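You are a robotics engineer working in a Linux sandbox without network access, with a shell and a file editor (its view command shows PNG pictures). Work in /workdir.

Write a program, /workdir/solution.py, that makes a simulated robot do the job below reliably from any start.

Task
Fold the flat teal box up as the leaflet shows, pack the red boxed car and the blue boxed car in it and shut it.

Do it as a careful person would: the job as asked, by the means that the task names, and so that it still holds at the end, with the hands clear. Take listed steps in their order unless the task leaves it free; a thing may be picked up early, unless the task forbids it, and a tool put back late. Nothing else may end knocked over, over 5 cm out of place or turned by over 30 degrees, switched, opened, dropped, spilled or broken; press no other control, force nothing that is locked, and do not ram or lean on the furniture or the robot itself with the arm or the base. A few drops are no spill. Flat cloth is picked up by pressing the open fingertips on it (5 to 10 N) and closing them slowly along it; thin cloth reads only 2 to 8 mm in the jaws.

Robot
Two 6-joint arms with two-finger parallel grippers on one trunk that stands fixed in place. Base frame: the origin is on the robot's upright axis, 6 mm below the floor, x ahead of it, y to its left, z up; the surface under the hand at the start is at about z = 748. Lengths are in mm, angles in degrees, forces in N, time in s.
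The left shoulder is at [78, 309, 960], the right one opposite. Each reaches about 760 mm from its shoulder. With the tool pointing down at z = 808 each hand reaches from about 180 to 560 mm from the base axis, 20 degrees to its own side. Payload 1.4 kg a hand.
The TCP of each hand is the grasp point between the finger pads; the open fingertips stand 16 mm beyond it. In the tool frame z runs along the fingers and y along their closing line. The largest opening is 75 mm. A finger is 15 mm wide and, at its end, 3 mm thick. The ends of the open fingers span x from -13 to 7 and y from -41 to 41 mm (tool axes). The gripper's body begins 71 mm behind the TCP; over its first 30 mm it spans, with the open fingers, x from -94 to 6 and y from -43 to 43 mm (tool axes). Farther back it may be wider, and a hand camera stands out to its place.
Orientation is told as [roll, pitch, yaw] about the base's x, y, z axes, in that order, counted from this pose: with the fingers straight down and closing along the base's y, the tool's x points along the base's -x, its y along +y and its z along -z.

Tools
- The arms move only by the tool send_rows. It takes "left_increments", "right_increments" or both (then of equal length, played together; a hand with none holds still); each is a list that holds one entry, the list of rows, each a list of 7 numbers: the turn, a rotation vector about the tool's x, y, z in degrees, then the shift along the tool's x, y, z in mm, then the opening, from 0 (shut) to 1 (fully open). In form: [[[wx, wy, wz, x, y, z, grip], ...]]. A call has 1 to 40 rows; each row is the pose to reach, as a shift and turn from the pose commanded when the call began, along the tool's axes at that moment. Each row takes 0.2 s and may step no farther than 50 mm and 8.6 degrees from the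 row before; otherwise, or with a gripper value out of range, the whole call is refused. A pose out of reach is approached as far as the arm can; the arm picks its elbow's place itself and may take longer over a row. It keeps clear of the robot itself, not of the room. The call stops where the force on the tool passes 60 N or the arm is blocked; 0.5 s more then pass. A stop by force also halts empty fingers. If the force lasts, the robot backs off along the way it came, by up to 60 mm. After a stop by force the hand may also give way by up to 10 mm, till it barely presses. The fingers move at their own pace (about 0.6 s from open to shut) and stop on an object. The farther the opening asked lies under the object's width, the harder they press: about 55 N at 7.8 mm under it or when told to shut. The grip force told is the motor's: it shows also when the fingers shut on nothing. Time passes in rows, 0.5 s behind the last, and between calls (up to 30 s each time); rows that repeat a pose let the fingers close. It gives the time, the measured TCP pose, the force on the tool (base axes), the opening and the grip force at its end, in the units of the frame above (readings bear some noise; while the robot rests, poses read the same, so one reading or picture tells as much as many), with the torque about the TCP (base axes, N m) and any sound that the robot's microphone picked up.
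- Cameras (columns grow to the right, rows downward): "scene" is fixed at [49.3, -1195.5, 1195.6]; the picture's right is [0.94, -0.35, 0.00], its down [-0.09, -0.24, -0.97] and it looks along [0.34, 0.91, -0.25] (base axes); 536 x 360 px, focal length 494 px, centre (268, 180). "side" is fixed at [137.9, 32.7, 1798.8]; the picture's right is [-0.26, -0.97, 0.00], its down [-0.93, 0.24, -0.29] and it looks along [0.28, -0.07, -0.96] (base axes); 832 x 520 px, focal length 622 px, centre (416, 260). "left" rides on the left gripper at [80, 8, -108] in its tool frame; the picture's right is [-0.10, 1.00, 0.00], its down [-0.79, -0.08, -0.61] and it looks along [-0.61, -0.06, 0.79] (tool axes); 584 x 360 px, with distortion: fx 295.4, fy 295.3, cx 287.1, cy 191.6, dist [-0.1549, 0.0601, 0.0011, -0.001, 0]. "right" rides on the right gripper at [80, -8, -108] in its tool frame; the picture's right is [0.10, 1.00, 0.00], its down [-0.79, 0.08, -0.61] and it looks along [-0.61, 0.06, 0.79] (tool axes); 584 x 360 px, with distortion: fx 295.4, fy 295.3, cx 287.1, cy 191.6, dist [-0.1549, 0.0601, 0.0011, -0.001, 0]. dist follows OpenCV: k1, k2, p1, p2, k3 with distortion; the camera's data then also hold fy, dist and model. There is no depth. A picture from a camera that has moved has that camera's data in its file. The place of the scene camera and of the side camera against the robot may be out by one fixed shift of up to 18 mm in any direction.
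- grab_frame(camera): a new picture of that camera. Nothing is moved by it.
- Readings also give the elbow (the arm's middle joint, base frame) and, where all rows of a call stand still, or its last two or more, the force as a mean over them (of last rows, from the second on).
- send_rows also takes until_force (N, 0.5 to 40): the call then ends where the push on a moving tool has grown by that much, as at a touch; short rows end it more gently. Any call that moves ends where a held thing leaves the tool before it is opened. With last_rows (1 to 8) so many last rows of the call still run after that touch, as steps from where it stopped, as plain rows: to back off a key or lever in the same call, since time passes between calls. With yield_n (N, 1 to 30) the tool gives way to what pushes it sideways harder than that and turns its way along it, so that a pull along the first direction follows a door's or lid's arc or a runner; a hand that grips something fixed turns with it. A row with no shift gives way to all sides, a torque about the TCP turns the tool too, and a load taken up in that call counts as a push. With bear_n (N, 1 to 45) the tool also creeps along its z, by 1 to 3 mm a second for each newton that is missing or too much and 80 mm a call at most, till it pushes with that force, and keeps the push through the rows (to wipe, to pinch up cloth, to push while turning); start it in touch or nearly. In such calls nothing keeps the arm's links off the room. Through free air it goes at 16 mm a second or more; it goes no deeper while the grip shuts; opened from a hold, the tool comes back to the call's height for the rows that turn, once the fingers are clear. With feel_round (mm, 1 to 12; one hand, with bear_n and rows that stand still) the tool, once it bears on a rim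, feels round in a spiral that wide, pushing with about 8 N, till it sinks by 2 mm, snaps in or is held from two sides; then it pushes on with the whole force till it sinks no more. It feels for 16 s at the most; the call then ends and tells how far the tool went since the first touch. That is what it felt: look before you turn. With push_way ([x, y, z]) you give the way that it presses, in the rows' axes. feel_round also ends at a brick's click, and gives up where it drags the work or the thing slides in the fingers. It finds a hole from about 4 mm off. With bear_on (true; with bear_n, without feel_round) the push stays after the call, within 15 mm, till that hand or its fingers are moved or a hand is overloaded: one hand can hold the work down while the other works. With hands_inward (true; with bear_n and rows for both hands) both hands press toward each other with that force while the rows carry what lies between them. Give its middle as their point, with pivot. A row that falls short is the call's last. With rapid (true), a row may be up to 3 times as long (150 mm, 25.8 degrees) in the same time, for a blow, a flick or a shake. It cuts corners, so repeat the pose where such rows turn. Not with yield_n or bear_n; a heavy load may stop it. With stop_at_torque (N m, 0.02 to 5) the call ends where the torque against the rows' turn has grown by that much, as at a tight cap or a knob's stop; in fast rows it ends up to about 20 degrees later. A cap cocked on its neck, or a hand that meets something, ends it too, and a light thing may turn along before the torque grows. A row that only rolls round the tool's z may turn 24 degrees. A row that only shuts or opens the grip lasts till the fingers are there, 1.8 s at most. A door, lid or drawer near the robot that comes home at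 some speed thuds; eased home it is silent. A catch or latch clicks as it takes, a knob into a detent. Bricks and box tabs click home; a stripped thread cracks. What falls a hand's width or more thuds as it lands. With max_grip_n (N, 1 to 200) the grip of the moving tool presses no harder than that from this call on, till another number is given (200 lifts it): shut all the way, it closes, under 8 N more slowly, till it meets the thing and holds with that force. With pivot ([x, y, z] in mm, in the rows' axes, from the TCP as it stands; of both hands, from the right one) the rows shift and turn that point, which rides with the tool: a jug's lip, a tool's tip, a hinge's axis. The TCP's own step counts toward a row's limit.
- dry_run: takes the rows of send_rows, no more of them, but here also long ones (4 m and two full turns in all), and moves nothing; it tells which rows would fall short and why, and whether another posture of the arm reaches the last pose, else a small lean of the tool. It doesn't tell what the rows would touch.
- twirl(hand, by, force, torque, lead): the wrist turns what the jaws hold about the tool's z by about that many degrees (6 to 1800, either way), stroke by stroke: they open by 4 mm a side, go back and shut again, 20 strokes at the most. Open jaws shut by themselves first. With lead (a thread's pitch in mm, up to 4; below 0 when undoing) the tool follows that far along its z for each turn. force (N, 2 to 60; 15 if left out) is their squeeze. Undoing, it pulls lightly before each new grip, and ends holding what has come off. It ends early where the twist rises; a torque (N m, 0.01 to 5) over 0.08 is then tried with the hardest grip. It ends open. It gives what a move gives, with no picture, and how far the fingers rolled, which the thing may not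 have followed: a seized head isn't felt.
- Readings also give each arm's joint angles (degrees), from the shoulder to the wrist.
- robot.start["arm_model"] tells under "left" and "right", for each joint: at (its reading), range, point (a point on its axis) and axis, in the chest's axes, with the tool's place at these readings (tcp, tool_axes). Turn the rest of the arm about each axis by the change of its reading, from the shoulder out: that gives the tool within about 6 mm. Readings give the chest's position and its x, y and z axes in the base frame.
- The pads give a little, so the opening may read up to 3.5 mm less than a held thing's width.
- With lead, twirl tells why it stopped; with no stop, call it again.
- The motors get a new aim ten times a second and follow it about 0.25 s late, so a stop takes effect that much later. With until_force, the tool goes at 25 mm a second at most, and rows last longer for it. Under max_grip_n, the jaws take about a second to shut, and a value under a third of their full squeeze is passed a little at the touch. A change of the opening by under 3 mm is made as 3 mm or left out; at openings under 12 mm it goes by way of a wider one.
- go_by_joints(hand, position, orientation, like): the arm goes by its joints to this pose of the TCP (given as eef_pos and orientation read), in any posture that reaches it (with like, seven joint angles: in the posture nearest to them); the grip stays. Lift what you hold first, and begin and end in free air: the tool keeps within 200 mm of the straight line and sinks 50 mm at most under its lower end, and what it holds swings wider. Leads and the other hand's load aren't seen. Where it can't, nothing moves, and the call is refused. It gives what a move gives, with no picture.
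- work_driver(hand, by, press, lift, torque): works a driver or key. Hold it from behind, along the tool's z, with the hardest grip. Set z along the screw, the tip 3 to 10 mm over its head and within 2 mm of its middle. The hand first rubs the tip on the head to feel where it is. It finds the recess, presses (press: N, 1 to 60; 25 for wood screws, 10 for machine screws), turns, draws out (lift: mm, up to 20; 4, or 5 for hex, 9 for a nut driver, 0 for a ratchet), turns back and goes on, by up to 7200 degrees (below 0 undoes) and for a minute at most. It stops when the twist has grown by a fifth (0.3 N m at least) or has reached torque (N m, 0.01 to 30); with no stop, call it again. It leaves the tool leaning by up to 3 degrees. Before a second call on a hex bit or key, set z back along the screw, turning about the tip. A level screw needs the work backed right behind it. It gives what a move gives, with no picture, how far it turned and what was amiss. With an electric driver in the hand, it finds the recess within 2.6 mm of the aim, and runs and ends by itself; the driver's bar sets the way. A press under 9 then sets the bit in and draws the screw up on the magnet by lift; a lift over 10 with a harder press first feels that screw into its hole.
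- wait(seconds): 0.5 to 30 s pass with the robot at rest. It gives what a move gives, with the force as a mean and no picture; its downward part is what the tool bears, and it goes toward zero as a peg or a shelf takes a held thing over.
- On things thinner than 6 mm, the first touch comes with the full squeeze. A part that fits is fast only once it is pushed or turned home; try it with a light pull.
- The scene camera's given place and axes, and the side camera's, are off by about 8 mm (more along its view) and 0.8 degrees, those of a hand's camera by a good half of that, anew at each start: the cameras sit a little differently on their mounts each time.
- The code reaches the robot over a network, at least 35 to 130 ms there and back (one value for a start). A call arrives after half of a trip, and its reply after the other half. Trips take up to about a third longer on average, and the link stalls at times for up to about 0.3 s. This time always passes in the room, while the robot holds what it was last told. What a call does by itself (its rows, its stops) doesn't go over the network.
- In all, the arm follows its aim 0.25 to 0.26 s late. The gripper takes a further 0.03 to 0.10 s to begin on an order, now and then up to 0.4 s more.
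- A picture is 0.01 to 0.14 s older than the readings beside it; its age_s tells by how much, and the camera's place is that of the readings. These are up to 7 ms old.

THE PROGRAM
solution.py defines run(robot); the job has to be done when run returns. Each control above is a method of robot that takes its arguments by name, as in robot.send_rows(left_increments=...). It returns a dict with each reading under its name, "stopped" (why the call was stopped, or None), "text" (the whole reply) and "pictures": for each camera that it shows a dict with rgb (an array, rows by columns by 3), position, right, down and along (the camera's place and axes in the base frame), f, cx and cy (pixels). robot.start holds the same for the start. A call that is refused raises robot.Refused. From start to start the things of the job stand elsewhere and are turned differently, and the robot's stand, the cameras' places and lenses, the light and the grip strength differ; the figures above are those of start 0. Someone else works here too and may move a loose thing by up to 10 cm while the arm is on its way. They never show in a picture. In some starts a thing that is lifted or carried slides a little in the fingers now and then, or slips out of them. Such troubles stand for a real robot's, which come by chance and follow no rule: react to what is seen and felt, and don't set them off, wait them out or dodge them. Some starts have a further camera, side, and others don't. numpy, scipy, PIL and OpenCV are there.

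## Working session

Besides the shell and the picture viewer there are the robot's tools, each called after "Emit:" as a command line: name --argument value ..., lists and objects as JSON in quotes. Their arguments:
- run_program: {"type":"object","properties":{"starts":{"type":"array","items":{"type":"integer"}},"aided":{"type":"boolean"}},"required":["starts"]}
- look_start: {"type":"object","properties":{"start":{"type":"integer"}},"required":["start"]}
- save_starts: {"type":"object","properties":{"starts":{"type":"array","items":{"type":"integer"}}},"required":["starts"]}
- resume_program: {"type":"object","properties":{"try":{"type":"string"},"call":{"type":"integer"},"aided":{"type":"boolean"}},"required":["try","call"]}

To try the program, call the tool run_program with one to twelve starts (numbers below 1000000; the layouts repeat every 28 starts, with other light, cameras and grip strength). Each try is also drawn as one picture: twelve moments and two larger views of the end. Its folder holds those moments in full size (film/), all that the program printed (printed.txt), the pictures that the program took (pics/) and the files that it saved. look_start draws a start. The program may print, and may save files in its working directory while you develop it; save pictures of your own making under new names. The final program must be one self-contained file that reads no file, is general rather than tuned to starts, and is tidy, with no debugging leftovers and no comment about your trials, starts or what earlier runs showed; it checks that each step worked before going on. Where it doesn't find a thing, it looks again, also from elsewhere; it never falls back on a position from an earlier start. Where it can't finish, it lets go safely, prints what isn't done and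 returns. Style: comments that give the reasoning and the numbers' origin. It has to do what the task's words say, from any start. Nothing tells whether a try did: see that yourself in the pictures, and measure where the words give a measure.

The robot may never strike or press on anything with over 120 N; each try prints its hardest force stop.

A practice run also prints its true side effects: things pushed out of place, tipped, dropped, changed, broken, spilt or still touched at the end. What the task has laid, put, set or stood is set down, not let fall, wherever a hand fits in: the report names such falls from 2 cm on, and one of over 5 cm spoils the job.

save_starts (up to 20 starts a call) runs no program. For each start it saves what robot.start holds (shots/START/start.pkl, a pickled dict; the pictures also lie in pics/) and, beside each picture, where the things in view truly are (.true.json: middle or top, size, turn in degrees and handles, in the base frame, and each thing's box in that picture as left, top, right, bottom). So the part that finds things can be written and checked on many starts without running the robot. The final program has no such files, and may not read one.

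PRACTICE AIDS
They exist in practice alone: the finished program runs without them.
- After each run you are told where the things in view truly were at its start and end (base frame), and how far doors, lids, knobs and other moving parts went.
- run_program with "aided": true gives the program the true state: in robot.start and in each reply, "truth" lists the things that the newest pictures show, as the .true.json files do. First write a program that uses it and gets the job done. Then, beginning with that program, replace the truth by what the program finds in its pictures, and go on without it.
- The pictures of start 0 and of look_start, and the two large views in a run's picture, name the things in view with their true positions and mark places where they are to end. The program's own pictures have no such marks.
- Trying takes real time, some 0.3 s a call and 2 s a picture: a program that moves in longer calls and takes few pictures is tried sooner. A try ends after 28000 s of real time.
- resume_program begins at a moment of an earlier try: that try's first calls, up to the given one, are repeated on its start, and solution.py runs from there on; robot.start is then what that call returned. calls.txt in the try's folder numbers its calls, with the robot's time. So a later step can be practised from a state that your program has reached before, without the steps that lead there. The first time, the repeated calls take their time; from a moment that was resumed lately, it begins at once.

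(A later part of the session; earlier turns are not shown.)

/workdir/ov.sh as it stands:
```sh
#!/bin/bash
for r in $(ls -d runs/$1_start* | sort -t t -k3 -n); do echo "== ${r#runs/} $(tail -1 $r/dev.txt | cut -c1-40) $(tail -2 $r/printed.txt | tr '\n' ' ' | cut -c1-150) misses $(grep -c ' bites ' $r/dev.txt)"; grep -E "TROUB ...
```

Emit:
run_program --starts '[215,301,302,303,304,305,306,307,308,309,311,312]' --aided true

```text
start 215: the program ran to its end; ended at 873 s after 480 calls; force stops 0; side effects: none; picture: runs/110_start215/film.png
truly, at the start (base frame, mm): flat teal box middle [308.0, 77.0, 742.0], turned -86.0 degrees; boxed car middle [415.0, 380.0, 756.0], turned 46.0 degrees; flat teal box inside top [310.0, 77.0, 744.0], turned -86.0 degrees; boxed car middle [313.0, -111.0, 756.0], turned 173.0 degrees; flat teal box right side middle [315.0, -21.0, 742.0], turned to 0.0 degrees (shut 90.0, open 0.0); flat teal box right front ear middle [223.0, -27.0, 742.0], turned to -0.0 degrees (shut 90.0, open 0.0); flat teal box left back ear middle [392.0, 181.0, 742.0], turned to 0.0 degrees (shut 90.0, open 0.0); flat teal box left side middle [302.0, 175.0, 742.0], turned to 0.0 degrees (shut 90.0, open 0.0); flat teal box front wall middle [218.0, 71.0, 742.0], turned to -0.0 degrees (shut 90.0, open 0.0); flat teal box wall top middle [193.0, 69.0, 742.0], turned to -0.0 degrees (shut 90.0, open 0.0); flat teal box right back ear middle [405.0, -14.0, 742.0], turned to 0.0 degrees (shut 90.0, open 0.0); flat teal box inner wall middle [169.0, 68.0, 742.0], turned to -0.0 degrees (shut 90.0, open 0.0); flat teal box back wall middle [399.0, 84.0, 742.0], turned to -0.0 degrees (shut 90.0, open 0.0); flat teal box left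 lid wing middle [481.0, 177.0, 742.0], turned to 0.0 degrees (shut 90.0, open 0.0); flat teal box left front ear middle [209.0, 169.0, 742.0], turned to -0.0 degrees (shut 90.0, open 0.0); square mast middle [347.0, 528.0, 823.0], turned -85.0 degrees
truly, at the end (base frame, mm): flat teal box middle [340.0, 37.0, 742.0], turned -155.0 degrees; boxed car middle [369.0, 44.0, 759.0], turned -65.0 degrees; flat teal box inside top [341.0, 36.0, 744.0], turned -155.0 degrees; boxed car middle [316.0, 19.0, 759.0], turned -65.0 degrees; crank pulley middle [333.0, -277.0, 749.0], turned -85.0 degrees; carburetor middle [335.0, -357.0, 753.0], turned -85.0 degrees; intake manifold middle [442.0, -267.0, 753.0], turned -85.0 degrees; flat teal box wall top middle [312.0, 97.0, 786.0], turned to 80.9 degrees (shut 90.0, open 0.0); flat teal box left front ear middle [357.0, 118.0, 764.0], turned to 89.5 degrees (shut 90.0, open 0.0); flat teal box front wall middle [310.0, 100.0, 764.0], turned to 89.4 degrees (shut 90.0, open 0.0); finned valve cover middle [445.0, -347.0, 750.0], turned -85.0 degrees; flat teal box inner wall middle [313.0, 94.0, 765.0], turned to 98.0 degrees (shut 90.0, open 0.0); flat teal box lid flap middle [315.0, 89.0, 767.0], turned to 86.2 degrees (shut 90.0, open 0.0); flat teal box right front ear middle [267.0, 76.0, 764.0], turned to 89.5 degrees (shut 90.0, open 0.0); flat teal box left side middle [409.0, 70.0, 764.0], turned to 89.2 degrees (shut 90.0, open 0.0); flat teal box left lid wing middle [407.0, 64.0, 769.0], turned to 90.2 degrees (shut 90.0, open 0.0)
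truly, parts that move: flat teal box right side turns from 90 (shut) to 0 (open) degrees: 0 at the start, 0 to 130.5 on the way, 89.2 at the end; flat teal box right front ear turns from 90 (shut) to 0 (open) degrees: -0 at the start, -0 to 145.2 on the way, 89.5 at the end; flat teal box left back ear turns from 90 (shut) to 0 (open) degrees: 0 at the start, -43.8 to 172 on the way, 89.4 at the end; flat teal box left side turns from 90 (shut) to 0 (open) degrees: 0 at the start, 0 to 151.1 on the way, 89.2 at the end; flat teal box front wall turns from 90 (shut) to 0 (open) degrees: -0 at the start, -0 to 90.7 on the way, 89.4 at the end; flat teal box wall top turns from 90 (shut) to 0 (open) degrees: -0 at the start, -0 to 85.2 on the way, 80.9 at the end; flat teal box right back ear turns from 90 (shut) to 0 (open) degrees: 0 at the start, -0.5 to 172 on the way, 89.5 at the end; flat teal box inner wall turns from 90 (shut) to 0 (open) degrees: -0 at the start, -0 to 120 on the way, 98 at the end

start 301: the program ran to its end; ended at 1005 s after 599 calls; force stops 0; side effects: none; picture: runs/110_start301/film.png
truly, at the start (base frame, mm): flat teal box middle [359.0, 41.0, 740.0], turned -57.0 degrees; boxed car middle [333.0, 281.0, 752.0], turned -123.0 degrees; flat teal box inside top [360.0, 42.0, 741.0], turned -57.0 degrees; boxed car middle [581.0, -139.0, 752.0], turned -36.0 degrees; flat teal box left back ear middle [381.0, 172.0, 740.0], turned to 0.0 degrees (shut 90.0, open 0.0); flat teal box left side middle [305.0, 123.0, 740.0], turned to 0.0 degrees (shut 90.0, open 0.0); carburetor middle [339.0, -409.0, 750.0], turned -89.0 degrees; flat teal box left lid wing middle [461.0, 212.0, 740.0], turned to 0.0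 degrees (shut 90.0, open 0.0); flat teal box back wall middle [435.0, 90.0, 740.0], turned to -0.0 degrees (shut 90.0, open 0.0); crank pulley middle [343.0, -329.0, 746.0], turned -89.0 degrees; flat teal box left front ear middle [228.0, 73.0, 740.0], turned to -0.0 degrees (shut 90.0, open 0.0); flat teal box lid middle [507.0, 137.0, 740.0], turned to -0.0 degrees (shut 90.0, open 0.0); finned valve cover middle [449.0, -408.0, 748.0], turned -89.0 degrees; battery cover middle [286.0, 430.0, 752.0], turned -89.0 degrees; square mast middle [425.0, 471.0, 830.0], turned -89.0 degrees; flat teal box front wall middle [283.0, -9.0, 740.0], turned to -0.0 degrees (shut 90.0, open 0.0)
truly, at the end (base frame, mm): flat teal box middle [339.0, 28.0, 740.0], turned -157.0 degrees; boxed car middle [368.0, 35.0, 755.0], turned 114.0 degrees; flat teal box inside top [339.0, 27.0, 741.0], turned -157.0 degrees; boxed car middle [315.0, 12.0, 755.0], turned 113.0 degrees; crank pulley middle [343.0, -329.0, 746.0], turned -89.0 degrees; flat teal box wall top middle [312.0, 89.0, 783.0], turned to 82.2 degrees (shut 90.0, open 0.0); carburetor middle [339.0, -409.0, 750.0], turned -89.0 degrees; flat teal box left front ear middle [358.0, 108.0, 761.0], turned to 89.5 degrees (shut 90.0, open 0.0); intake manifold middle [453.0, -328.0, 750.0], turned -89.0 degrees; flat teal box front wall middle [311.0, 92.0, 761.0], turned to 89.4 degrees (shut 90.0, open 0.0); battery cover middle [286.0, 430.0, 752.0], turned -89.0 degrees; flat teal box inner wall middle [314.0, 85.0, 762.0], turned to 96.8 degrees (shut 90.0, open 0.0); square mast middle [425.0, 471.0, 830.0], turned -89.0 degrees; flat teal box lid flap middle [316.0, 81.0, 759.0], turned to 83.9 degrees (shut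 90.0, open 0.0); flat teal box right front ear middle [267.0, 69.0, 761.0], turned to 89.5 degrees (shut 90.0, open 0.0); finned valve cover middle [449.0, -408.0, 748.0], turned -89.0 degrees
truly, parts that move: flat teal box left back ear turns from 90 (shut) to 0 (open) degrees: 0 at the start, -73.7 to 172 on the way, 89.3 at the end; flat teal box left side turns from 90 (shut) to 0 (open) degrees: 0 at the start, 0 to 159.5 on the way, 89.7 at the end; flat teal box left lid wing turns from 90 (shut) to 0 (open) degrees: 0 at the start, 0 to 172 on the way, 95.4 at the end; flat teal box back wall turns from 90 (shut) to 0 (open) degrees: -0 at the start, -3.4 to 90.6 on the way, 87.3 at the end; flat teal box left front ear turns from 90 (shut) to 0 (open) degrees: -0 at the start, -73.7 to 145.3 on the way, 89.5 at the end; flat teal box lid turns from 90 (shut) to 0 (open) degrees: -0 at the start, -0.2 to 95.7 on the way, 95.6 at the end; flat teal box front wall turns from 90 (shut) to 0 (open) degrees: -0 at the start, -0 to 90.7 on the way, 89.4 at the end; flat teal box right front ear turns from 90 (shut) to 0 (open) degrees: -0 at the start, -0.6 to 148.8 on the way, 89.5 at the end

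start 302: the program ran to its end; ended at 858 s after 497 calls; force stops 0; side effects: none; picture: runs/110_start302/film.png
truly, at the start (base frame, mm): flat teal box middle [336.0, -84.0, 751.0], turned -87.0 degrees; boxed car middle [271.0, 186.0, 763.0], turned -84.0 degrees; flat teal box inside top [338.0, -84.0, 753.0], turned -87.0 degrees; boxed car middle [258.0, -304.0, 763.0], turned 173.0 degrees; flat teal box right side middle [342.0, -182.0, 751.0], turned to 0.0 degrees (shut 90.0, open 0.0); flat teal box left front ear middle [238.0, 8.0, 751.0], turned to -0.0 degrees (shut 90.0, open 0.0); flat teal box left side middle [330.0, 14.0, 751.0], turned to 0.0 degrees (shut 90.0, open 0.0); flat teal box right front ear middle [249.0, -188.0, 751.0], turned to -0.0 degrees (shut 90.0, open 0.0); flat teal box right back ear middle [432.0, -177.0, 751.0], turned to 0.0 degrees (shut 90.0, open 0.0); flat teal box front wall middle [245.0, -90.0, 751.0], turned to -0.0 degrees (shut 90.0, open 0.0); flat teal box wall top middle [220.0, -91.0, 751.0], turned to -0.0 degrees (shut 90.0, open 0.0); flat teal box left back ear middle [420.0, 19.0, 751.0], turned to 0.0 degrees (shut 90.0, open 0.0); flat teal box inner wall middle [196.0, -93.0, 751.0], turned to 0.0 degrees (shut 90.0, open 0.0); flat teal box back wall middle [427.0, -79.0, 751.0], turned to -0.0 degrees (shut 90.0, open 0.0); flat teal box right lid wing middle [520.0, -162.0, 751.0], turned to 0.0 degrees (shut 90.0, open 0.0); crank pulley middle [256.0, -421.0, 759.0], turned -95.0 degrees
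truly, at the end (base frame, mm): flat teal box middle [326.0, 36.0, 751.0], turned -156.0 degrees; boxed car middle [355.0, 44.0, 766.0], turned -66.0 degrees; flat teal box inside top [327.0, 35.0, 753.0], turned -156.0 degrees; boxed car middle [299.0, 21.0, 766.0], turned -66.0 degrees; square mast middle [416.0, 368.0, 834.0], turned -95.0 degrees; battery cover middle [273.0, 340.0, 763.0], turned -95.0 degrees; flat teal box wall top middle [299.0, 97.0, 795.0], turned to 82.4 degrees (shut 90.0, open 0.0); flat teal box left front ear middle [345.0, 117.0, 773.0], turned to 89.5 degrees (shut 90.0, open 0.0); flat teal box front wall middle [298.0, 100.0, 773.0], turned to 89.4 degrees (shut 90.0, open 0.0); flat teal box inner wall middle [301.0, 93.0, 774.0], turned to 96.5 degrees (shut 90.0, open 0.0); flat teal box lid flap middle [303.0, 89.0, 777.0], turned to 86.3 degrees (shut 90.0, open 0.0); crank pulley middle [256.0, -421.0, 759.0], turned -95.0 degrees; intake manifold middle [365.0, -431.0, 761.0], turned -95.0 degrees; flat teal box right front ear middle [254.0, 77.0, 773.0], turned to 89.5 degrees (shut 90.0, open 0.0); flat teal box left side middle [396.0, 67.0, 773.0], turned to 89.1 degrees (shut 90.0, open 0.0); flat teal box left lid wing middle [394.0, 61.0, 778.0], turned to 89.2 degrees (shut 90.0, open 0.0)
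truly, parts that move: flat teal box right side turns from 90 (shut) to 0 (open) degrees: 0 at the start, 0 to 134.6 on the way, 89.1 at the end; flat teal box left front ear turns from 90 (shut) to 0 (open) degrees: -0 at the start, -58.8 to 142.4 on the way, 89.5 at the end; flat teal box left side turns from 90 (shut) to 0 (open) degrees: 0 at the start, 0 to 155.6 on the way, 89.1 at the end; flat teal box right front ear turns from 90 (shut) to 0 (open) degrees: -0 at the start, -0.9 to 147.7 on the way, 89.5 at the end; flat teal box right back ear turns from 90 (shut) to 0 (open) degrees: 0 at the start, -1.4 to 172 on the way, 89.4 at the end; flat teal box front wall turns from 90 (shut) to 0 (open) degrees: -0 at the start, -0 to 90.7 on the way, 89.4 at the end; flat teal box wall top turns from 90 (shut) to 0 (open) degrees: -0 at the start, -0 to 85.4 on the way, 82.4 at the end; flat teal box left back ear turns from 90 (shut) to 0 (open) degrees: 0 at the start, -58.8 to 172 on the way, 89.4 at the end

start 303: the program ran to its end; ended at 889 s after 479 calls; force stops 0; side effects: none; picture: runs/110_start303/film.png
truly, at the start (base frame, mm): flat teal box middle [390.0, 33.0, 739.0], turned -60.0 degrees; boxed car middle [359.0, 291.0, 751.0], turned -158.0 degrees; flat teal box inside top [391.0, 34.0, 740.0], turned -60.0 degrees; boxed car middle [378.0, -188.0, 751.0], turned -164.0 degrees; flat teal box right front ear middle [358.0, -98.0, 739.0], turned to -0.0 degrees (shut 90.0, open 0.0); flat teal box wall top middle [290.0, -24.0, 739.0], turned to -0.0 degrees (shut 90.0, open 0.0); flat teal box inner wall middle [268.0, -36.0, 739.0], turned to 0.0 degrees (shut 90.0, open 0.0); flat teal box front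 wall middle [311.0, -12.0, 739.0], turned to -0.0 degrees (shut 90.0, open 0.0); square mast middle [386.0, 437.0, 821.0], turned -83.0 degrees; block battery middle [242.0, 461.0, 748.0], turned -83.0 degrees; knurled top nut middle [224.0, 534.0, 749.0], turned -173.0 degrees; flat teal box right side middle [439.0, -52.0, 739.0], turned to 0.0 degrees (shut 90.0, open 0.0); battery cover middle [251.0, 382.0, 750.0], turned -83.0 degrees; flat teal box left front ear middle [261.0, 72.0, 739.0], turned to -0.0 degrees (shut 90.0, open 0.0); white lamp pod middle [210.0, 623.0, 749.0], turned -83.0 degrees; flat teal box left side middle [341.0, 119.0, 739.0], turned to 0.0 degrees (shut 90.0, open 0.0)
truly, at the end (base frame, mm): flat teal box middle [327.0, 20.0, 739.0], turned -159.0 degrees; boxed car middle [359.0, 23.0, 754.0], turned 112.0 degrees; flat teal box inside top [327.0, 18.0, 740.0], turned -159.0 degrees; boxed car middle [298.0, 5.0, 754.0], turned -69.0 degrees; square mast middle [386.0, 437.0, 821.0], turned -83.0 degrees; flat teal box wall top middle [302.0, 81.0, 782.0], turned to 81.0 degrees (shut 90.0, open 0.0); crank pulley middle [389.0, -368.0, 746.0], turned -83.0 degrees; battery cover middle [251.0, 382.0, 750.0], turned -83.0 degrees; flat teal box left front ear middle [349.0, 99.0, 761.0], turned to 89.5 degrees (shut 90.0, open 0.0); flat teal box front wall middle [301.0, 84.0, 761.0], turned to 89.4 degrees (shut 90.0, open 0.0); flat teal box inner wall middle [304.0, 78.0, 762.0], turned to 97.9 degrees (shut 90.0, open 0.0); flat teal box lid flap middle [306.0, 73.0, 763.0], turned to 86.0 degrees (shut 90.0, open 0.0); flat teal box right front ear middle [256.0, 63.0, 761.0], turned to 89.5 degrees (shut 90.0, open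 0.0); carburetor middle [393.0, -448.0, 749.0], turned -83.0 degrees; flat teal box right back ear middle [302.0, -61.0, 761.0], turned to 89.5 degrees (shut 90.0, open 0.0); flat teal box left side middle [398.0, 48.0, 761.0], turned to 89.2 degrees (shut 90.0, open 0.0)
truly, parts that move: flat teal box right front ear turns from 90 (shut) to 0 (open) degrees: -0 at the start, -0 to 147.2 on the way, 89.5 at the end; flat teal box wall top turns from 90 (shut) to 0 (open) degrees: -0 at the start, -0 to 86.3 on the way, 81 at the end; flat teal box inner wall turns from 90 (shut) to 0 (open) degrees: 0 at the start, 0 to 118.1 on the way, 97.9 at the end; flat teal box front wall turns from 90 (shut) to 0 (open) degrees: -0 at the start, -0 to 90.7 on the way, 89.4 at the end; flat teal box right side turns from 90 (shut) to 0 (open) degrees: 0 at the start, 0 to 124.7 on the way, 89.2 at the end; flat teal box left front ear turns from 90 (shut) to 0 (open) degrees: -0 at the start, -37.7 to 151.8 on the way, 89.5 at the end; flat teal box left side turns from 90 (shut) to 0 (open) degrees: 0 at the start, 0 to 149.7 on the way, 89.2 at the end; flat teal box left back ear turns from 90 (shut) to 0 (open) degrees: 0 at the start, -37.7 to 172 on the way, 89.7 at the end

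start 304: the program ran to its end; ended at 830 s after 466 calls; force stops 0; side effects: none; picture: runs/110_start304/film.png
truly, at the start (base frame, mm): flat teal box middle [347.0, -73.0, 743.0], turned -107.0 degrees; boxed car middle [331.0, 242.0, 756.0], turned 18.0 degrees; flat teal box inside top [348.0, -73.0, 744.0], turned -107.0 degrees; boxed car middle [345.0, -285.0, 755.0], turned -118.0 degrees; flat teal box left front ear middle [287.0, 48.0, 743.0], turned to -0.0 degrees (shut 90.0, open 0.0); flat teal box right back ear middle [404.0, -193.0, 743.0], turned to 0.0 degrees (shut 90.0, open 0.0); flat teal box left side middle [375.0, 21.0, 743.0], turned to 0.0 degrees (shut 90.0, open 0.0); flat teal box right side middle [318.0, -167.0, 743.0], turned to 0.0 degrees (shut 90.0, open 0.0); flat teal box right lid wing middle [492.0, -210.0, 743.0], turned to 0.0 degrees (shut 90.0, open 0.0); flat teal box front wall middle [260.0, -46.0, 743.0], turned to -0.0 degrees (shut 90.0, open 0.0); flat teal box wall top middle [236.0, -39.0, 743.0], turned to -0.0 degrees (shut 90.0, open 0.0); flat teal box back wall middle [433.0, -99.0, 743.0], turned to -0.0 degrees (shut 90.0, open 0.0); flat teal box inner wall middle [213.0, -32.0, 743.0], turned to 0.0 degrees (shut 90.0, open 0.0); flat teal box left back ear middle [461.0, -6.0, 743.0], turned to 0.0 degrees (shut 90.0, open 0.0); flat teal box right front ear middle [229.0, -139.0, 743.0], turned to -0.0 degrees (shut 90.0, open 0.0); flat teal box lid middle [515.0, -125.0, 743.0], turned to -0.0 degrees (shut 90.0, open 0.0)
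truly, at the end (base frame, mm): flat teal box middle [326.0, 40.0, 743.0], turned -156.0 degrees; boxed car middle [356.0, 46.0, 758.0], turned -66.0 degrees; flat teal box inside top [327.0, 38.0, 744.0], turned -156.0 degrees; boxed car middle [299.0, 24.0, 758.0], turned -66.0 degrees; square mast middle [390.0, 364.0, 825.0], turned -95.0 degrees; battery cover middle [247.0, 336.0, 754.0], turned -95.0 degrees; flat teal box wall top middle [299.0, 100.0, 786.0], turned to 82.3 degrees (shut 90.0, open 0.0); flat teal box left front ear middle [345.0, 120.0, 765.0], turned to 89.5 degrees (shut 90.0, open 0.0); flat teal box front wall middle [298.0, 103.0, 765.0], turned to 89.4 degrees (shut 90.0, open 0.0); flat teal box lid flap middle [303.0, 93.0, 770.0], turned to 86.8 degrees (shut 90.0, open 0.0); flat teal box inner wall middle [301.0, 97.0, 766.0], turned to 96.6 degrees (shut 90.0, open 0.0); block battery middle [255.0, 416.0, 752.0], turned -95.0 degrees; intake manifold middle [338.0, -435.0, 753.0], turned -95.0 degrees; flat teal box right front ear middle [254.0, 80.0, 765.0], turned to 89.5 degrees (shut 90.0, open 0.0); flat teal box left lid wing middle [394.0, 65.0, 770.0], turned to 89.5 degrees (shut 90.0, open 0.0); flat teal box left side middle [396.0, 71.0, 765.0], turned to 89.0 degrees (shut 90.0, open 0.0)
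truly, parts that move: flat teal box left front ear turns from 90 (shut) to 0 (open) degrees: -0 at the start, -47.8 to 143.4 on the way, 89.5 at the end; flat teal box right back ear turns from 90 (shut) to 0 (open) degrees: 0 at the start, -0.6 to 172 on the way, 89.4 at the end; flat teal box left side turns from 90 (shut) to 0 (open) degrees: 0 at the start, 0 to 152.2 on the way, 89 at the end; flat teal box right side turns from 90 (shut) to 0 (open) degrees: 0 at the start, 0 to 130.7 on the way, 89 at the end; flat teal box right lid wing turns from 90 (shut) to 0 (open) degrees: 0 at the start, 0 to 171.7 on the way, 89.3 at the end; flat teal box front wall turns from 90 (shut) to 0 (open) degrees: -0 at the start, -0 to 90.7 on the way, 89.4 at the end; flat teal box wall top turns from 90 (shut) to 0 (open) degrees: -0 at the start, -0 to 85.4 on the way, 82.3 at the end; flat teal box back wall turns from 90 (shut) to 0 (open) degrees: -0 at the start, -1 to 90.6 on the way, 87 at the end

start 305: the program ran to its end; ended at 844 s after 500 calls; force stops 0; side effects: none; picture: runs/110_start305/film.png
truly, at the start (base frame, mm): flat teal box middle [298.0, 83.0, 738.0], turned -102.0 degrees; boxed car middle [300.0, 368.0, 750.0], turned -48.0 degrees; flat teal box inside top [300.0, 82.0, 740.0], turned -102.0 degrees; boxed car middle [362.0, -146.0, 750.0], turned 77.0 degrees; finned valve cover middle [392.0, -355.0, 746.0], turned -86.0 degrees; flat teal box left side middle [318.0, 179.0, 738.0], turned to 0.0 degrees (shut 90.0, open 0.0); model engine leaflet middle [579.0, -472.0, 869.0], turned -86.0 degrees; carburetor middle [282.0, -362.0, 750.0], turned -86.0 degrees; flat teal box left front ear middle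 [227.0, 197.0, 738.0], turned to -0.0 degrees (shut 90.0, open 0.0); flat teal box left back ear middle [406.0, 160.0, 738.0], turned to 0.0 degrees (shut 90.0, open 0.0); intake manifold middle [391.0, -274.0, 749.0], turned -86.0 degrees; crank pulley middle [281.0, -282.0, 745.0], turned -86.0 degrees; square mast middle [317.0, 522.0, 818.0], turned -86.0 degrees; flat teal box front wall middle [209.0, 101.0, 738.0], turned to -0.0 degrees (shut 90.0, open 0.0); flat teal box left lid wing middle [491.0, 132.0, 738.0], turned to 0.0 degrees (shut 90.0, open 0.0); flat teal box back wall middle [387.0, 64.0, 738.0], turned to -0.0 degrees (shut 90.0, open 0.0)
truly, at the end (base frame, mm): flat teal box middle [333.0, 28.0, 738.0], turned -158.0 degrees; boxed car middle [366.0, 34.0, 753.0], turned -67.0 degrees; flat teal box inside top [334.0, 27.0, 740.0], turned -158.0 degrees; boxed car middle [303.0, 14.0, 753.0], turned 111.0 degrees; crank pulley middle [282.0, -289.0, 745.0], turned -78.0 degrees; carburetor middle [282.0, -362.0, 750.0], turned -86.0 degrees; intake manifold middle [391.0, -274.0, 749.0], turned -86.0 degrees; flat teal box wall top middle [308.0, 89.0, 782.0], turned to 83.6 degrees (shut 90.0, open 0.0); finned valve cover middle [392.0, -355.0, 746.0], turned -86.0 degrees; flat teal box left front ear middle [354.0, 108.0, 760.0], turned to 89.5 degrees (shut 90.0, open 0.0); flat teal box front wall middle [307.0, 92.0, 760.0], turned to 89.3 degrees (shut 90.0, open 0.0); flat teal box inner wall middle [309.0, 86.0, 761.0], turned to 95.4 degrees (shut 90.0, open 0.0); flat teal box lid flap middle [311.0, 82.0, 758.0], turned to 83.9 degrees (shut 90.0, open 0.0); flat teal box right front ear middle [262.0, 70.0, 760.0], turned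 to 89.5 degrees (shut 90.0, open 0.0); flat teal box left side middle [404.0, 58.0, 760.0], turned to 89.7 degrees (shut 90.0, open 0.0); flat teal box right back ear middle [310.0, -52.0, 760.0], turned to 89.9 degrees (shut 90.0, open 0.0)
truly, parts that move: flat teal box left side turns from 90 (shut) to 0 (open) degrees: 0 at the start, 0 to 148.6 on the way, 89.7 at the end; flat teal box left front ear turns from 90 (shut) to 0 (open) degrees: -0 at the start, -35.1 to 154.3 on the way, 89.5 at the end; flat teal box left back ear turns from 90 (shut) to 0 (open) degrees: 0 at the start, -35 to 172 on the way, 89.6 at the end; flat teal box front wall turns from 90 (shut) to 0 (open) degrees: -0 at the start, -0 to 90.7 on the way, 89.3 at the end; flat teal box left lid wing turns from 90 (shut) to 0 (open) degrees: 0 at the start, 0 to 172 on the way, 91 at the end; flat teal box back wall turns from 90 (shut) to 0 (open) degrees: -0 at the start, -1.9 to 90.6 on the way, 87.3 at the end; flat teal box wall top turns from 90 (shut) to 0 (open) degrees: -0 at the start, -0 to 85.9 on the way, 83.6 at the end; flat teal box inner wall turns from 90 (shut) to 0 (open) degrees: 0 at the start, 0 to 119.3 on the way, 95.4 at the end

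start 306: the program ran to its end; ended at 818 s after 466 calls; force stops 0; side effects: none; picture: runs/110_start306/film.png
truly, at the start (base frame, mm): flat teal box middle [357.0, -22.0, 745.0], turned -62.0 degrees; boxed car middle [457.0, 216.0, 760.0], turned -52.0 degrees; flat teal box inside top [359.0, -21.0, 747.0], turned -62.0 degrees; boxed car middle [463.0, -257.0, 759.0], turned -145.0 degrees; carburetor middle [325.0, -520.0, 757.0], turned -90.0 degrees; crank pulley middle [330.0, -440.0, 752.0], turned -90.0 degrees; knurled top nut middle [278.0, 476.0, 755.0], turned 180.0 degrees; block battery middle [288.0, 401.0, 754.0], turned -90.0 degrees; finned valve cover middle [435.0, -521.0, 753.0], turned -90.0 degrees; square mast middle [427.0, 359.0, 831.0], turned -90.0 degrees; white lamp pod middle [275.0, 566.0, 756.0], turned -90.0 degrees; intake manifold middle [440.0, -441.0, 756.0], turned -90.0 degrees; battery cover middle [287.0, 321.0, 757.0], turned -90.0 degrees; start tree base middle [424.0, 529.0, 765.0], turned -90.0 degrees; model engine leaflet middle [612.0, -652.0, 876.0], turned -90.0 degrees; start tree leaflet middle [622.0, 528.0, 876.0], turned -90.0 degrees
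truly, at the end (base frame, mm): flat teal box middle [341.0, 38.0, 745.0], turned -154.0 degrees; boxed car middle [370.0, 49.0, 762.0], turned -63.0 degrees; flat teal box inside top [341.0, 37.0, 747.0], turned -154.0 degrees; boxed car middle [318.0, 19.0, 762.0], turned -64.0 degrees; square mast middle [427.0, 359.0, 831.0], turned -90.0 degrees; battery cover middle [287.0, 321.0, 757.0], turned -90.0 degrees; flat teal box wall top middle [311.0, 98.0, 789.0], turned to 80.9 degrees (shut 90.0, open 0.0); block battery middle [288.0, 401.0, 754.0], turned -90.0 degrees; flat teal box left front ear middle [356.0, 119.0, 767.0], turned to 89.5 degrees (shut 90.0, open 0.0); flat teal box front wall middle [310.0, 101.0, 767.0], turned to 89.4 degrees (shut 90.0, open 0.0); flat teal box inner wall middle [313.0, 94.0, 768.0], turned to 98.1 degrees (shut 90.0, open 0.0); flat teal box lid flap middle [315.0, 90.0, 766.0], turned to 84.4 degrees (shut 90.0, open 0.0); crank pulley middle [330.0, -440.0, 752.0], turned -90.0 degrees; flat teal box right front ear middle [267.0, 76.0, 767.0], turned to 89.5 degrees (shut 90.0, open 0.0); flat teal box right back ear middle [323.0, -44.0, 767.0], turned to 89.6 degrees (shut 90.0, open 0.0); knurled top nut middle [278.0, 476.0, 755.0], turned 180.0 degrees
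truly, parts that move: flat teal box right front ear turns from 90 (shut) to 0 (open) degrees: -0 at the start, -0 to 148.6 on the way, 89.5 at the end; flat teal box left back ear turns from 90 (shut) to 0 (open) degrees: 0 at the start, -41.3 to 172 on the way, 89.5 at the end; flat teal box right side turns from 90 (shut) to 0 (open) degrees: 0 at the start, 0 to 130 on the way, 89.6 at the end; flat teal box inner wall turns from 90 (shut) to 0 (open) degrees: 0 at the start, 0 to 121.4 on the way, 98.1 at the end; flat teal box wall top turns from 90 (shut) to 0 (open) degrees: -0 at the start, -0 to 84.1 on the way, 80.9 at the end; flat teal box front wall turns from 90 (shut) to 0 (open) degrees: -0 at the start, -0 to 90.7 on the way, 89.4 at the end; flat teal box left side turns from 90 (shut) to 0 (open) degrees: 0 at the start, 0 to 150.5 on the way, 89.6 at the end; flat teal box left lid wing turns from 90 (shut) to 0 (open) degrees: 0 at the start, 0 to 172 on the way, 92 at the end

start 307: the program ran to its end; ended at 864 s after 480 calls; force stops 0; side effects: none; picture: runs/110_start307/film.png
truly, at the start (base frame, mm): flat teal box middle [352.0, 36.0, 745.0], turned -109.0 degrees; boxed car middle [465.0, 217.0, 758.0], turned -138.0 degrees; flat teal box inside top [353.0, 35.0, 746.0], turned -109.0 degrees; boxed car middle [365.0, -216.0, 758.0], turned 68.0 degrees; square mast middle [379.0, 407.0, 825.0], turned -92.0 degrees; start tree base middle [381.0, 577.0, 763.0], turned -92.0 degrees; knurled top nut middle [234.0, 529.0, 754.0], turned 178.0 degrees; block battery middle [241.0, 453.0, 754.0], turned -92.0 degrees; flat teal box right front ear middle [232.0, -26.0, 745.0], turned to -0.0 degrees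 (shut 90.0, open 0.0); flat teal box right side middle [319.0, -57.0, 745.0], turned to 0.0 degrees (shut 90.0, open 0.0); battery cover middle [238.0, 373.0, 756.0], turned -92.0 degrees; flat teal box front wall middle [266.0, 66.0, 745.0], turned to -0.0 degrees (shut 90.0, open 0.0); flat teal box right back ear middle [404.0, -86.0, 745.0], turned to 0.0 degrees (shut 90.0, open 0.0); flat teal box wall top middle [243.0, 74.0, 745.0], turned to -0.0 degrees (shut 90.0, open 0.0); flat teal box inner wall middle [219.0, 82.0, 745.0], turned to 0.0 degrees (shut 90.0, open 0.0); start tree leaflet middle [580.0, 569.0, 876.0], turned -92.0 degrees
truly, at the end (base frame, mm): flat teal box middle [321.0, 44.0, 745.0], turned -155.0 degrees; boxed car middle [353.0, 53.0, 761.0], turned 115.0 degrees; flat teal box inside top [322.0, 42.0, 746.0], turned -155.0 degrees; boxed car middle [296.0, 24.0, 761.0], turned 115.0 degrees; square mast middle [379.0, 407.0, 825.0], turned -92.0 degrees; battery cover middle [238.0, 373.0, 756.0], turned -92.0 degrees; flat teal box wall top middle [293.0, 103.0, 788.0], turned to 83.3 degrees (shut 90.0, open 0.0); flat teal box left front ear middle [338.0, 124.0, 767.0], turned to 89.5 degrees (shut 90.0, open 0.0); intake manifold middle [365.0, -393.0, 756.0], turned -92.0 degrees; crank pulley middle [255.0, -388.0, 752.0], turned -92.0 degrees; flat teal box front wall middle [292.0, 106.0, 767.0], turned to 89.3 degrees (shut 90.0, open 0.0); flat teal box inner wall middle [295.0, 100.0, 767.0], turned to 95.7 degrees (shut 90.0, open 0.0); flat teal box lid flap middle [297.0, 96.0, 770.0], turned to 86.3 degrees (shut 90.0, open 0.0); flat teal box right front ear middle [248.0, 82.0, 767.0], turned to 89.5 degrees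 (shut 90.0, open 0.0); block battery middle [241.0, 453.0, 754.0], turned -92.0 degrees; flat teal box left side middle [391.0, 77.0, 767.0], turned to 89.1 degrees (shut 90.0, open 0.0)
truly, parts that move: flat teal box right front ear turns from 90 (shut) to 0 (open) degrees: -0 at the start, -0 to 144.9 on the way, 89.5 at the end; flat teal box right side turns from 90 (shut) to 0 (open) degrees: 0 at the start, 0 to 134.1 on the way, 89.1 at the end; flat teal box front wall turns from 90 (shut) to 0 (open) degrees: -0 at the start, -0 to 90.7 on the way, 89.3 at the end; flat teal box right back ear turns from 90 (shut) to 0 (open) degrees: 0 at the start, -0.6 to 172 on the way, 89.5 at the end; flat teal box wall top turns from 90 (shut) to 0 (open) degrees: -0 at the start, -0 to 85.4 on the way, 83.3 at the end; flat teal box inner wall turns from 90 (shut) to 0 (open) degrees: 0 at the start, 0 to 119 on the way, 95.7 at the end; flat teal box left front ear turns from 90 (shut) to 0 (open) degrees: -0 at the start, -59.3 to 149.5 on the way, 89.5 at the end; flat teal box left side turns from 90 (shut) to 0 (open) degrees: 0 at the start, 0 to 155.7 on the way, 89.1 at the end

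start 308: the program ran to its end; ended at 899 s after 513 calls; force stops 1, the hardest at 60 N; side effects: none; picture: runs/110_start308/film.png
truly, at the start (base frame, mm): flat teal box middle [366.0, -64.0, 747.0], turned -62.0 degrees; boxed car middle [387.0, 179.0, 760.0], turned -87.0 degrees; flat teal box inside top [367.0, -63.0, 749.0], turned -62.0 degrees; boxed car middle [489.0, -230.0, 760.0], turned -131.0 degrees; square mast middle [350.0, 336.0, 830.0], turned -86.0 degrees; crank pulley middle [318.0, -469.0, 755.0], turned -86.0 degrees; knurled top nut middle [192.0, 440.0, 757.0], turned -176.0 degrees; start tree base middle [333.0, 505.0, 766.0], turned -86.0 degrees; block battery middle [207.0, 366.0, 756.0], turned -86.0 degrees; carburetor middle [319.0, -549.0, 758.0], turned -86.0 degrees; battery cover middle [213.0, 286.0, 759.0], turned -86.0 degrees; intake manifold middle [428.0, -461.0, 758.0], turned -86.0 degrees; finned valve cover middle [429.0, -541.0, 755.0], turned -86.0 degrees; start tree leaflet middle [531.0, 519.0, 879.0], turned -86.0 degrees; flat teal box right front ear middle [330.0, -194.0, 747.0], turned to -0.0 degrees (shut 90.0, open 0.0); flat teal box inner wall middle [242.0, -130.0, 747.0], turned to 0.0 degrees (shut 90.0, open 0.0)
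truly, at the end (base frame, mm): flat teal box middle [342.0, 36.0, 747.0], turned -156.0 degrees; boxed car middle [372.0, 43.0, 763.0], turned -66.0 degrees; flat teal box inside top [343.0, 34.0, 749.0], turned -156.0 degrees; boxed car middle [317.0, 18.0, 763.0], turned -66.0 degrees; square mast middle [350.0, 336.0, 830.0], turned -86.0 degrees; battery cover middle [213.0, 286.0, 759.0], turned -86.0 degrees; flat teal box wall top middle [315.0, 96.0, 791.0], turned to 79.9 degrees (shut 90.0, open 0.0); flat teal box left front ear middle [360.0, 116.0, 769.0], turned to 89.5 degrees (shut 90.0, open 0.0); block battery middle [207.0, 366.0, 756.0], turned -86.0 degrees; flat teal box front wall middle [313.0, 99.0, 769.0], turned to 89.4 degrees (shut 90.0, open 0.0); flat teal box inner wall middle [316.0, 92.0, 770.0], turned to 99.0 degrees (shut 90.0, open 0.0); flat teal box lid flap middle [318.0, 88.0, 774.0], turned to 86.6 degrees (shut 90.0, open 0.0); flat teal box right front ear middle [269.0, 75.0, 769.0], turned to 89.5 degrees (shut 90.0, open 0.0); flat teal box right back ear middle [322.0, -46.0, 769.0], turned to 89.5 degrees (shut 90.0, open 0.0); crank pulley middle [318.0, -469.0, 755.0], turned -86.0 degrees; flat teal box left lid wing middle [409.0, 61.0, 775.0], turned to 92.0 degrees (shut 90.0, open 0.0)
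truly, parts that move: flat teal box right front ear turns from 90 (shut) to 0 (open) degrees: -0 at the start, -0.2 to 144.5 on the way, 89.5 at the end; flat teal box inner wall turns from 90 (shut) to 0 (open) degrees: 0 at the start, 0 to 121.2 on the way, 99 at the end; flat teal box right side turns from 90 (shut) to 0 (open) degrees: 0 at the start, 0 to 134.2 on the way, 89.1 at the end; flat teal box wall top turns from 90 (shut) to 0 (open) degrees: -0 at the start, -0 to 84.3 on the way, 79.9 at the end; flat teal box front wall turns from 90 (shut) to 0 (open) degrees: -0 at the start, -0 to 90.7 on the way, 89.4 at the end; flat teal box left back ear turns from 90 (shut) to 0 (open) degrees: 0 at the start, -69.2 to 172 on the way, 89.4 at the end; flat teal box right back ear turns from 90 (shut) to 0 (open) degrees: 0 at the start, -0.8 to 172 on the way, 89.5 at the end; flat teal box left side turns from 90 (shut) to 0 (open) degrees: 0 at the start, 0 to 158.5 on the way, 89.1 at the end

start 309: the program ran to its end; ended at 869 s after 500 calls; force stops 0; side effects: none; picture: runs/110_start309/film.png
truly, at the start (base frame, mm): flat teal box middle [365.0, 24.0, 739.0], turned -106.0 degrees; boxed car middle [324.0, 232.0, 750.0], turned -9.0 degrees; flat teal box inside top [367.0, 23.0, 740.0], turned -106.0 degrees; boxed car middle [481.0, -252.0, 751.0], turned -96.0 degrees; carburetor middle [314.0, -427.0, 750.0], turned -91.0 degrees; finned valve cover middle [424.0, -428.0, 747.0], turned -91.0 degrees; crank pulley middle [320.0, -347.0, 746.0], turned -91.0 degrees; flat teal box left front ear middle [303.0, 143.0, 739.0], turned to -0.0 degrees (shut 90.0, open 0.0); intake manifold middle [430.0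, -349.0, 749.0], turned -91.0 degrees; flat teal box left side middle [392.0, 118.0, 739.0], turned to 0.0 degrees (shut 90.0, open 0.0); flat teal box front wall middle [278.0, 49.0, 739.0], turned to -0.0 degrees (shut 90.0, open 0.0); flat teal box wall top middle [254.0, 55.0, 739.0], turned to -0.0 degrees (shut 90.0, open 0.0); flat teal box inner wall middle [230.0, 62.0, 739.0], turned to 0.0 degrees (shut 90.0, open 0.0); model engine leaflet middle [600.0, -562.0, 870.0], turned -91.0 degrees; flat teal box left back ear middle [479.0, 93.0, 739.0], turned to 0.0 degrees (shut 90.0, open 0.0); flat teal box right front ear middle [249.0, -45.0, 739.0], turned to -0.0 degrees (shut 90.0, open 0.0)
truly, at the end (base frame, mm): flat teal box middle [327.0, 35.0, 739.0], turned -155.0 degrees; boxed car middle [356.0, 44.0, 753.0], turned -66.0 degrees; flat teal box inside top [328.0, 33.0, 740.0], turned -155.0 degrees; boxed car middle [303.0, 19.0, 753.0], turned -66.0 degrees; crank pulley middle [320.0, -347.0, 746.0], turned -91.0 degrees; flat teal box wall top middle [300.0, 95.0, 782.0], turned to 81.4 degrees (shut 90.0, open 0.0); battery cover middle [283.0, 414.0, 750.0], turned -91.0 degrees; intake manifold middle [430.0, -349.0, 749.0], turned -91.0 degrees; flat teal box left front ear middle [345.0, 115.0, 760.0], turned to 89.5 degrees (shut 90.0, open 0.0); square mast middle [424.0, 452.0, 823.0], turned -91.0 degrees; flat teal box front wall middle [298.0, 98.0, 760.0], turned to 89.4 degrees (shut 90.0, open 0.0); carburetor middle [314.0, -427.0, 750.0], turned -91.0 degrees; flat teal box inner wall middle [301.0, 91.0, 762.0], turned to 97.5 degrees (shut 90.0, open 0.0); flat teal box lid flap middle [303.0, 87.0, 758.0], turned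 to 84.0 degrees (shut 90.0, open 0.0); flat teal box right front ear middle [255.0, 74.0, 760.0], turned to 89.5 degrees (shut 90.0, open 0.0); finned valve cover middle [424.0, -428.0, 747.0], turned -91.0 degrees
truly, parts that move: flat teal box left front ear turns from 90 (shut) to 0 (open) degrees: -0 at the start, -74.4 to 139.7 on the way, 89.5 at the end; flat teal box left side turns from 90 (shut) to 0 (open) degrees: 0 at the start, 0 to 159.7 on the way, 89.7 at the end; flat teal box front wall turns from 90 (shut) to 0 (open) degrees: -0 at the start, -0 to 90.7 on the way, 89.4 at the end; flat teal box wall top turns from 90 (shut) to 0 (open) degrees: -0 at the start, -0 to 84.1 on the way, 81.4 at the end; flat teal box inner wall turns from 90 (shut) to 0 (open) degrees: 0 at the start, 0 to 122.3 on the way, 97.5 at the end; flat teal box left back ear turns from 90 (shut) to 0 (open) degrees: 0 at the start, -74.4 to 172 on the way, 89.6 at the end; flat teal box right front ear turns from 90 (shut) to 0 (open) degrees: -0 at the start, -2.1 to 147.8 on the way, 89.5 at the end; flat teal box right side turns from 90 (shut) to 0 (open) degrees: 0 at the start, 0 to 135.4 on the way, 89.7 at the end

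start 311: the program ran to its end; ended at 1009 s after 590 calls; force stops 0; side effects: none; picture: runs/110_start311/film.png
truly, at the start (base frame, mm): flat teal box middle [362.0, 52.0, 741.0], turned -73.0 degrees; boxed car middle [386.0, 266.0, 755.0], turned -136.0 degrees; flat teal box inside top [364.0, 53.0, 743.0], turned -73.0 degrees; boxed car middle [335.0, -150.0, 755.0], turned 76.0 degrees; flat teal box right front ear middle [302.0, -68.0, 741.0], turned to -0.0 degrees (shut 90.0, open 0.0); flat teal box right side middle [391.0, -42.0, 741.0], turned to 0.0 degrees (shut 90.0, open 0.0); flat teal box front wall middle [275.0, 26.0, 741.0], turned to -0.0 degrees (shut 90.0, open 0.0); flat teal box wall top middle [252.0, 19.0, 741.0], turned to -0.0 degrees (shut 90.0, open 0.0); flat teal box inner wall middle [228.0, 11.0, 741.0], turned to 0.0 degrees (shut 90.0, open 0.0); flat teal box right back ear middle [477.0, -15.0, 741.0], turned to 0.0 degrees (shut 90.0, open 0.0); flat teal box left side middle [334.0, 146.0, 741.0], turned to 0.0 degrees (shut 90.0, open 0.0); flat teal box left front ear middle [245.0, 119.0, 741.0], turned to -0.0 degrees (shut 90.0, open 0.0); flat teal box back wall middle [449.0, 79.0, 741.0], turned to -0.0 degrees (shut 90.0, open 0.0); flat teal box left back ear middle [420.0, 172.0, 741.0], turned to 0.0 degrees (shut 90.0, open 0.0); flat teal box right lid wing middle [559.0, 20.0, 741.0], turned to 0.0 degrees (shut 90.0, open 0.0); battery cover middle [287.0, 392.0, 752.0], turned -92.0 degrees
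truly, at the end (base frame, mm): flat teal box middle [343.0, 36.0, 741.0], turned -152.0 degrees; flat teal box inside top [343.0, 35.0, 743.0], turned -152.0 degrees; crank pulley middle [304.0, -369.0, 748.0], turned -92.0 degrees; square mast middle [429.0, 426.0, 820.0], turned -92.0 degrees; battery cover middle [287.0, 392.0, 752.0], turned -92.0 degrees; flat teal box wall top middle [312.0, 95.0, 785.0], turned to 82.5 degrees (shut 90.0, open 0.0); flat teal box left front ear middle [355.0, 118.0, 763.0], turned to 89.5 degrees (shut 90.0, open 0.0); intake manifold middle [414.0, -374.0, 751.0], turned -92.0 degrees; flat teal box front wall middle [310.0, 97.0, 763.0], turned to 89.4 degrees (shut 90.0, open 0.0); flat teal box inner wall middle [313.0, 91.0, 764.0], turned to 96.5 degrees (shut 90.0, open 0.0); flat teal box lid flap middle [316.0, 87.0, 761.0], turned to 84.1 degrees (shut 90.0, open 0.0); carburetor middle [295.0, -449.0, 752.0], turned -92.0 degrees; flat teal box right front ear middle [268.0, 71.0, 763.0], turned to 89.5 degrees (shut 90.0, open 0.0); flat teal box left side middle [410.0, 72.0, 763.0], turned to 89.7 degrees (shut 90.0, open 0.0); flat teal box left lid wing middle [408.0, 65.0, 765.0], turned to 91.3 degrees (shut 90.0, open 0.0); finned valve cover middle [405.0, -454.0, 749.0], turned -92.0 degrees
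truly, parts that move: flat teal box right front ear turns from 90 (shut) to 0 (open) degrees: -0 at the start, -0.1 to 148.4 on the way, 89.5 at the end; flat teal box right side turns from 90 (shut) to 0 (open) degrees: 0 at the start, 0 to 132.7 on the way, 89.7 at the end; flat teal box front wall turns from 90 (shut) to 0 (open) degrees: -0 at the start, -35.8 to 90.7 on the way, 89.4 at the end; flat teal box wall top turns from 90 (shut) to 0 (open) degrees: -0 at the start, -7 to 98.7 on the way, 82.5 at the end; flat teal box inner wall turns from 90 (shut) to 0 (open) degrees: 0 at the start, -6.1 to 122.4 on the way, 96.5 at the end; flat teal box right back ear turns from 90 (shut) to 0 (open) degrees: 0 at the start, -0.1 to 172 on the way, 89.4 at the end; flat teal box left side turns from 90 (shut) to 0 (open) degrees: 0 at the start, 0 to 148.5 on the way, 89.7 at the end; flat teal box left front ear turns from 90 (shut) to 0 (open) degrees: -0 at the start, -35 to 152.7 on the way, 89.5 at the end

start 312: the program ran to its end; ended at 867 s after 504 calls; force stops 0; side effects: none; picture: runs/110_start312/film.png
truly, at the start (base frame, mm): flat teal box middle [339.0, 36.0, 736.0], turned -61.0 degrees; boxed car middle [287.0, 292.0, 749.0], turned -170.0 degrees; flat teal box inside top [340.0, 37.0, 738.0], turned -61.0 degrees; boxed car middle [424.0, -173.0, 749.0], turned -78.0 degrees; flat teal box right front ear middle [304.0, -95.0, 736.0], turned to -0.0 degrees (shut 90.0, open 0.0); flat teal box right side middle [386.0, -50.0, 736.0], turned to 0.0 degrees (shut 90.0, open 0.0); flat teal box front wall middle [259.0, -8.0, 736.0], turned to -0.0 degrees (shut 90.0, open 0.0); flat teal box wall top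 middle [237.0, -19.0, 736.0], turned to -0.0 degrees (shut 90.0, open 0.0); flat teal box inner wall middle [216.0, -31.0, 736.0], turned to 0.0 degrees (shut 90.0, open 0.0); flat teal box left side middle [292.0, 122.0, 736.0], turned to 0.0 degrees (shut 90.0, open 0.0); flat teal box left back ear middle [371.0, 165.0, 736.0], turned to 0.0 degrees (shut 90.0, open 0.0); flat teal box right back ear middle [465.0, -7.0, 736.0], turned to 0.0 degrees (shut 90.0, open 0.0); flat teal box left front ear middle [210.0, 78.0, 736.0], turned to -0.0 degrees (shut 90.0, open 0.0); flat teal box back wall middle [419.0, 79.0, 736.0], turned to -0.0 degrees (shut 90.0, open 0.0); flat teal box left lid wing middle [454.0, 199.0, 736.0], turned to 0.0 degrees (shut 90.0, open 0.0); crank pulley middle [289.0, -339.0, 743.0], turned -89.0 degrees
truly, at the end (base frame, mm): flat teal box middle [347.0, 33.0, 736.0], turned -156.0 degrees; boxed car middle [377.0, 39.0, 752.0], turned 114.0 degrees; flat teal box inside top [348.0, 32.0, 738.0], turned -156.0 degrees; boxed car middle [324.0, 16.0, 752.0], turned -67.0 degrees; crank pulley middle [289.0, -339.0, 743.0], turned -89.0 degrees; intake manifold middle [399.0, -337.0, 746.0], turned -89.0 degrees; square mast middle [363.0, 463.0, 820.0], turned -89.0 degrees; flat teal box wall top middle [320.0, 94.0, 780.0], turned to 79.8 degrees (shut 90.0, open 0.0); flat teal box left front ear middle [365.0, 114.0, 758.0], turned to 89.5 degrees (shut 90.0, open 0.0); carburetor middle [285.0, -419.0, 748.0], turned -89.0 degrees; flat teal box front wall middle [319.0, 97.0, 758.0], turned to 89.4 degrees (shut 90.0, open 0.0); flat teal box inner wall middle [322.0, 90.0, 759.0], turned to 99.1 degrees (shut 90.0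, open 0.0); finned valve cover middle [395.0, -417.0, 744.0], turned -89.0 degrees; flat teal box lid flap middle [323.0, 86.0, 756.0], turned to 84.0 degrees (shut 90.0, open 0.0); battery cover middle [224.0, 420.0, 748.0], turned -89.0 degrees; flat teal box right back ear middle [326.0, -48.0, 758.0], turned to 89.6 degrees (shut 90.0, open 0.0)
truly, parts that move: flat teal box right front ear turns from 90 (shut) to 0 (open) degrees: -0 at the start, -0 to 148.4 on the way, 89.5 at the end; flat teal box right side turns from 90 (shut) to 0 (open) degrees: 0 at the start, 0 to 126.1 on the way, 89.7 at the end; flat teal box front wall turns from 90 (shut) to 0 (open) degrees: -0 at the start, -0 to 90.8 on the way, 89.4 at the end; flat teal box wall top turns from 90 (shut) to 0 (open) degrees: -0 at the start, -0 to 84.8 on the way, 79.8 at the end; flat teal box inner wall turns from 90 (shut) to 0 (open) degrees: 0 at the start, 0 to 118.7 on the way, 99.1 at the end; flat teal box left side turns from 90 (shut) to 0 (open) degrees: 0 at the start, 0 to 152.6 on the way, 89.7 at the end; flat teal box left back ear turns from 90 (shut) to 0 (open) degrees: 0 at the start, -49.7 to 172 on the way, 89.5 at the end; flat teal box right back ear turns from 90 (shut) to 0 (open) degrees: 0 at the start, -0.4 to 172 on the way, 89.6 at the end
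```

```bash
cd /workdir && ./ov.sh 110 170 8
```

```text
== 110_start215 480 873s DONE  misses 0
346 659s NOTE ['the right forearm leant on something, up to 16 N', 'stopped in row 6 (right hand): the arm was blocked one']
346 stopped in row 6 (right hand): the arm was blocked fold_back_wall:1906 raise_back_wall:1735  
== 110_start301 599 1006s DONE  misses 0
76 stopped in row 15 (right hand): the held thing left the tool lay_out:1851 put_aside:1338 carry_car:1304  
== 110_start302 497 858s DONE  misses 0
== 110_start303 479 889s DONE  misses 0
136 stopped in row 7 (left hand): the held thing left the tool fold_sides:1869 raise_side_wall:1463 crease:1445 straddle:1503 <325 -9 739 -1 0> LS26
298 go_by_joints was refused: it found no way there; nothing moved fold_wings:1900 <genexpr>:1900 crease:1445 straddle:1510 resync:456 call:365 <376 40 739 -79 0> RW120
== 110_start304 466 830s DONE  misses 1
== 110_start305 500 844s DONE  misses 0
351 635s NOTE ['the right forearm leant on something, up to 5 N']
470 787s NOTE ['the right forearm leant on something, up to 9 N']
471 792s NOTE ['the right forearm leant on something, up to 8 N']
== 110_start306 466 818s DONE  misses 0
== 110_start307 480 864s DONE  misses 0
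== 110_start308 513 899s DONE  misses 0
322 589s NOTE ['stopped in row 7 (right hand): the force on the tool passed its limit at 60 N (the readings are from after the stop) one']
322 stopped in row 7 (right hand): the force on the tool passed its limit at 60 N (the readings are from after the stop) fold_wings:1900 <genexpr>:1900 crease:1445 stradd
== 110_start309 500 869s DONE  misses 0
235 404s NOTE ["left hand out of reach, approached as far as the arm can: row 1 (row 1: the arm can't take that pose from this posture; short by 0.0 mm and 3.0 degrees)"]
239 409s NOTE ["left hand out of reach, approached as far as the arm can: row 1 (row 1: the arm can't take that pose from this posture; short by 0.0 mm and 4.0 degrees)"]
== 110_start311 590 1009s DONE  misses 0
85 158s NOTE ["left hand out of reach, approached as far as the arm can: row 1 (row 1: the arm would meet the robot's body; short by 5.0 mm and 0.0 degrees)"]
85 left hand out of reach, approached as far as the arm can: row 1 (row 1: the arm would meet the robot's body; short by 5.0 mm and 0.0 degrees) lay_out:1858 raise_side_w
473 stopped in row 9 (right hand): the held thing left the tool pack_blue:1919 pack:1363 carry_car:1304  
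== 110_start312 504 867s DONE  misses 0
314 stopped in row 9 (right hand): the held thing left the tool fold_wings:1900 <genexpr>:1900 crease:1445 straddle:1503 <336 62 737 -68 0> LW29
```

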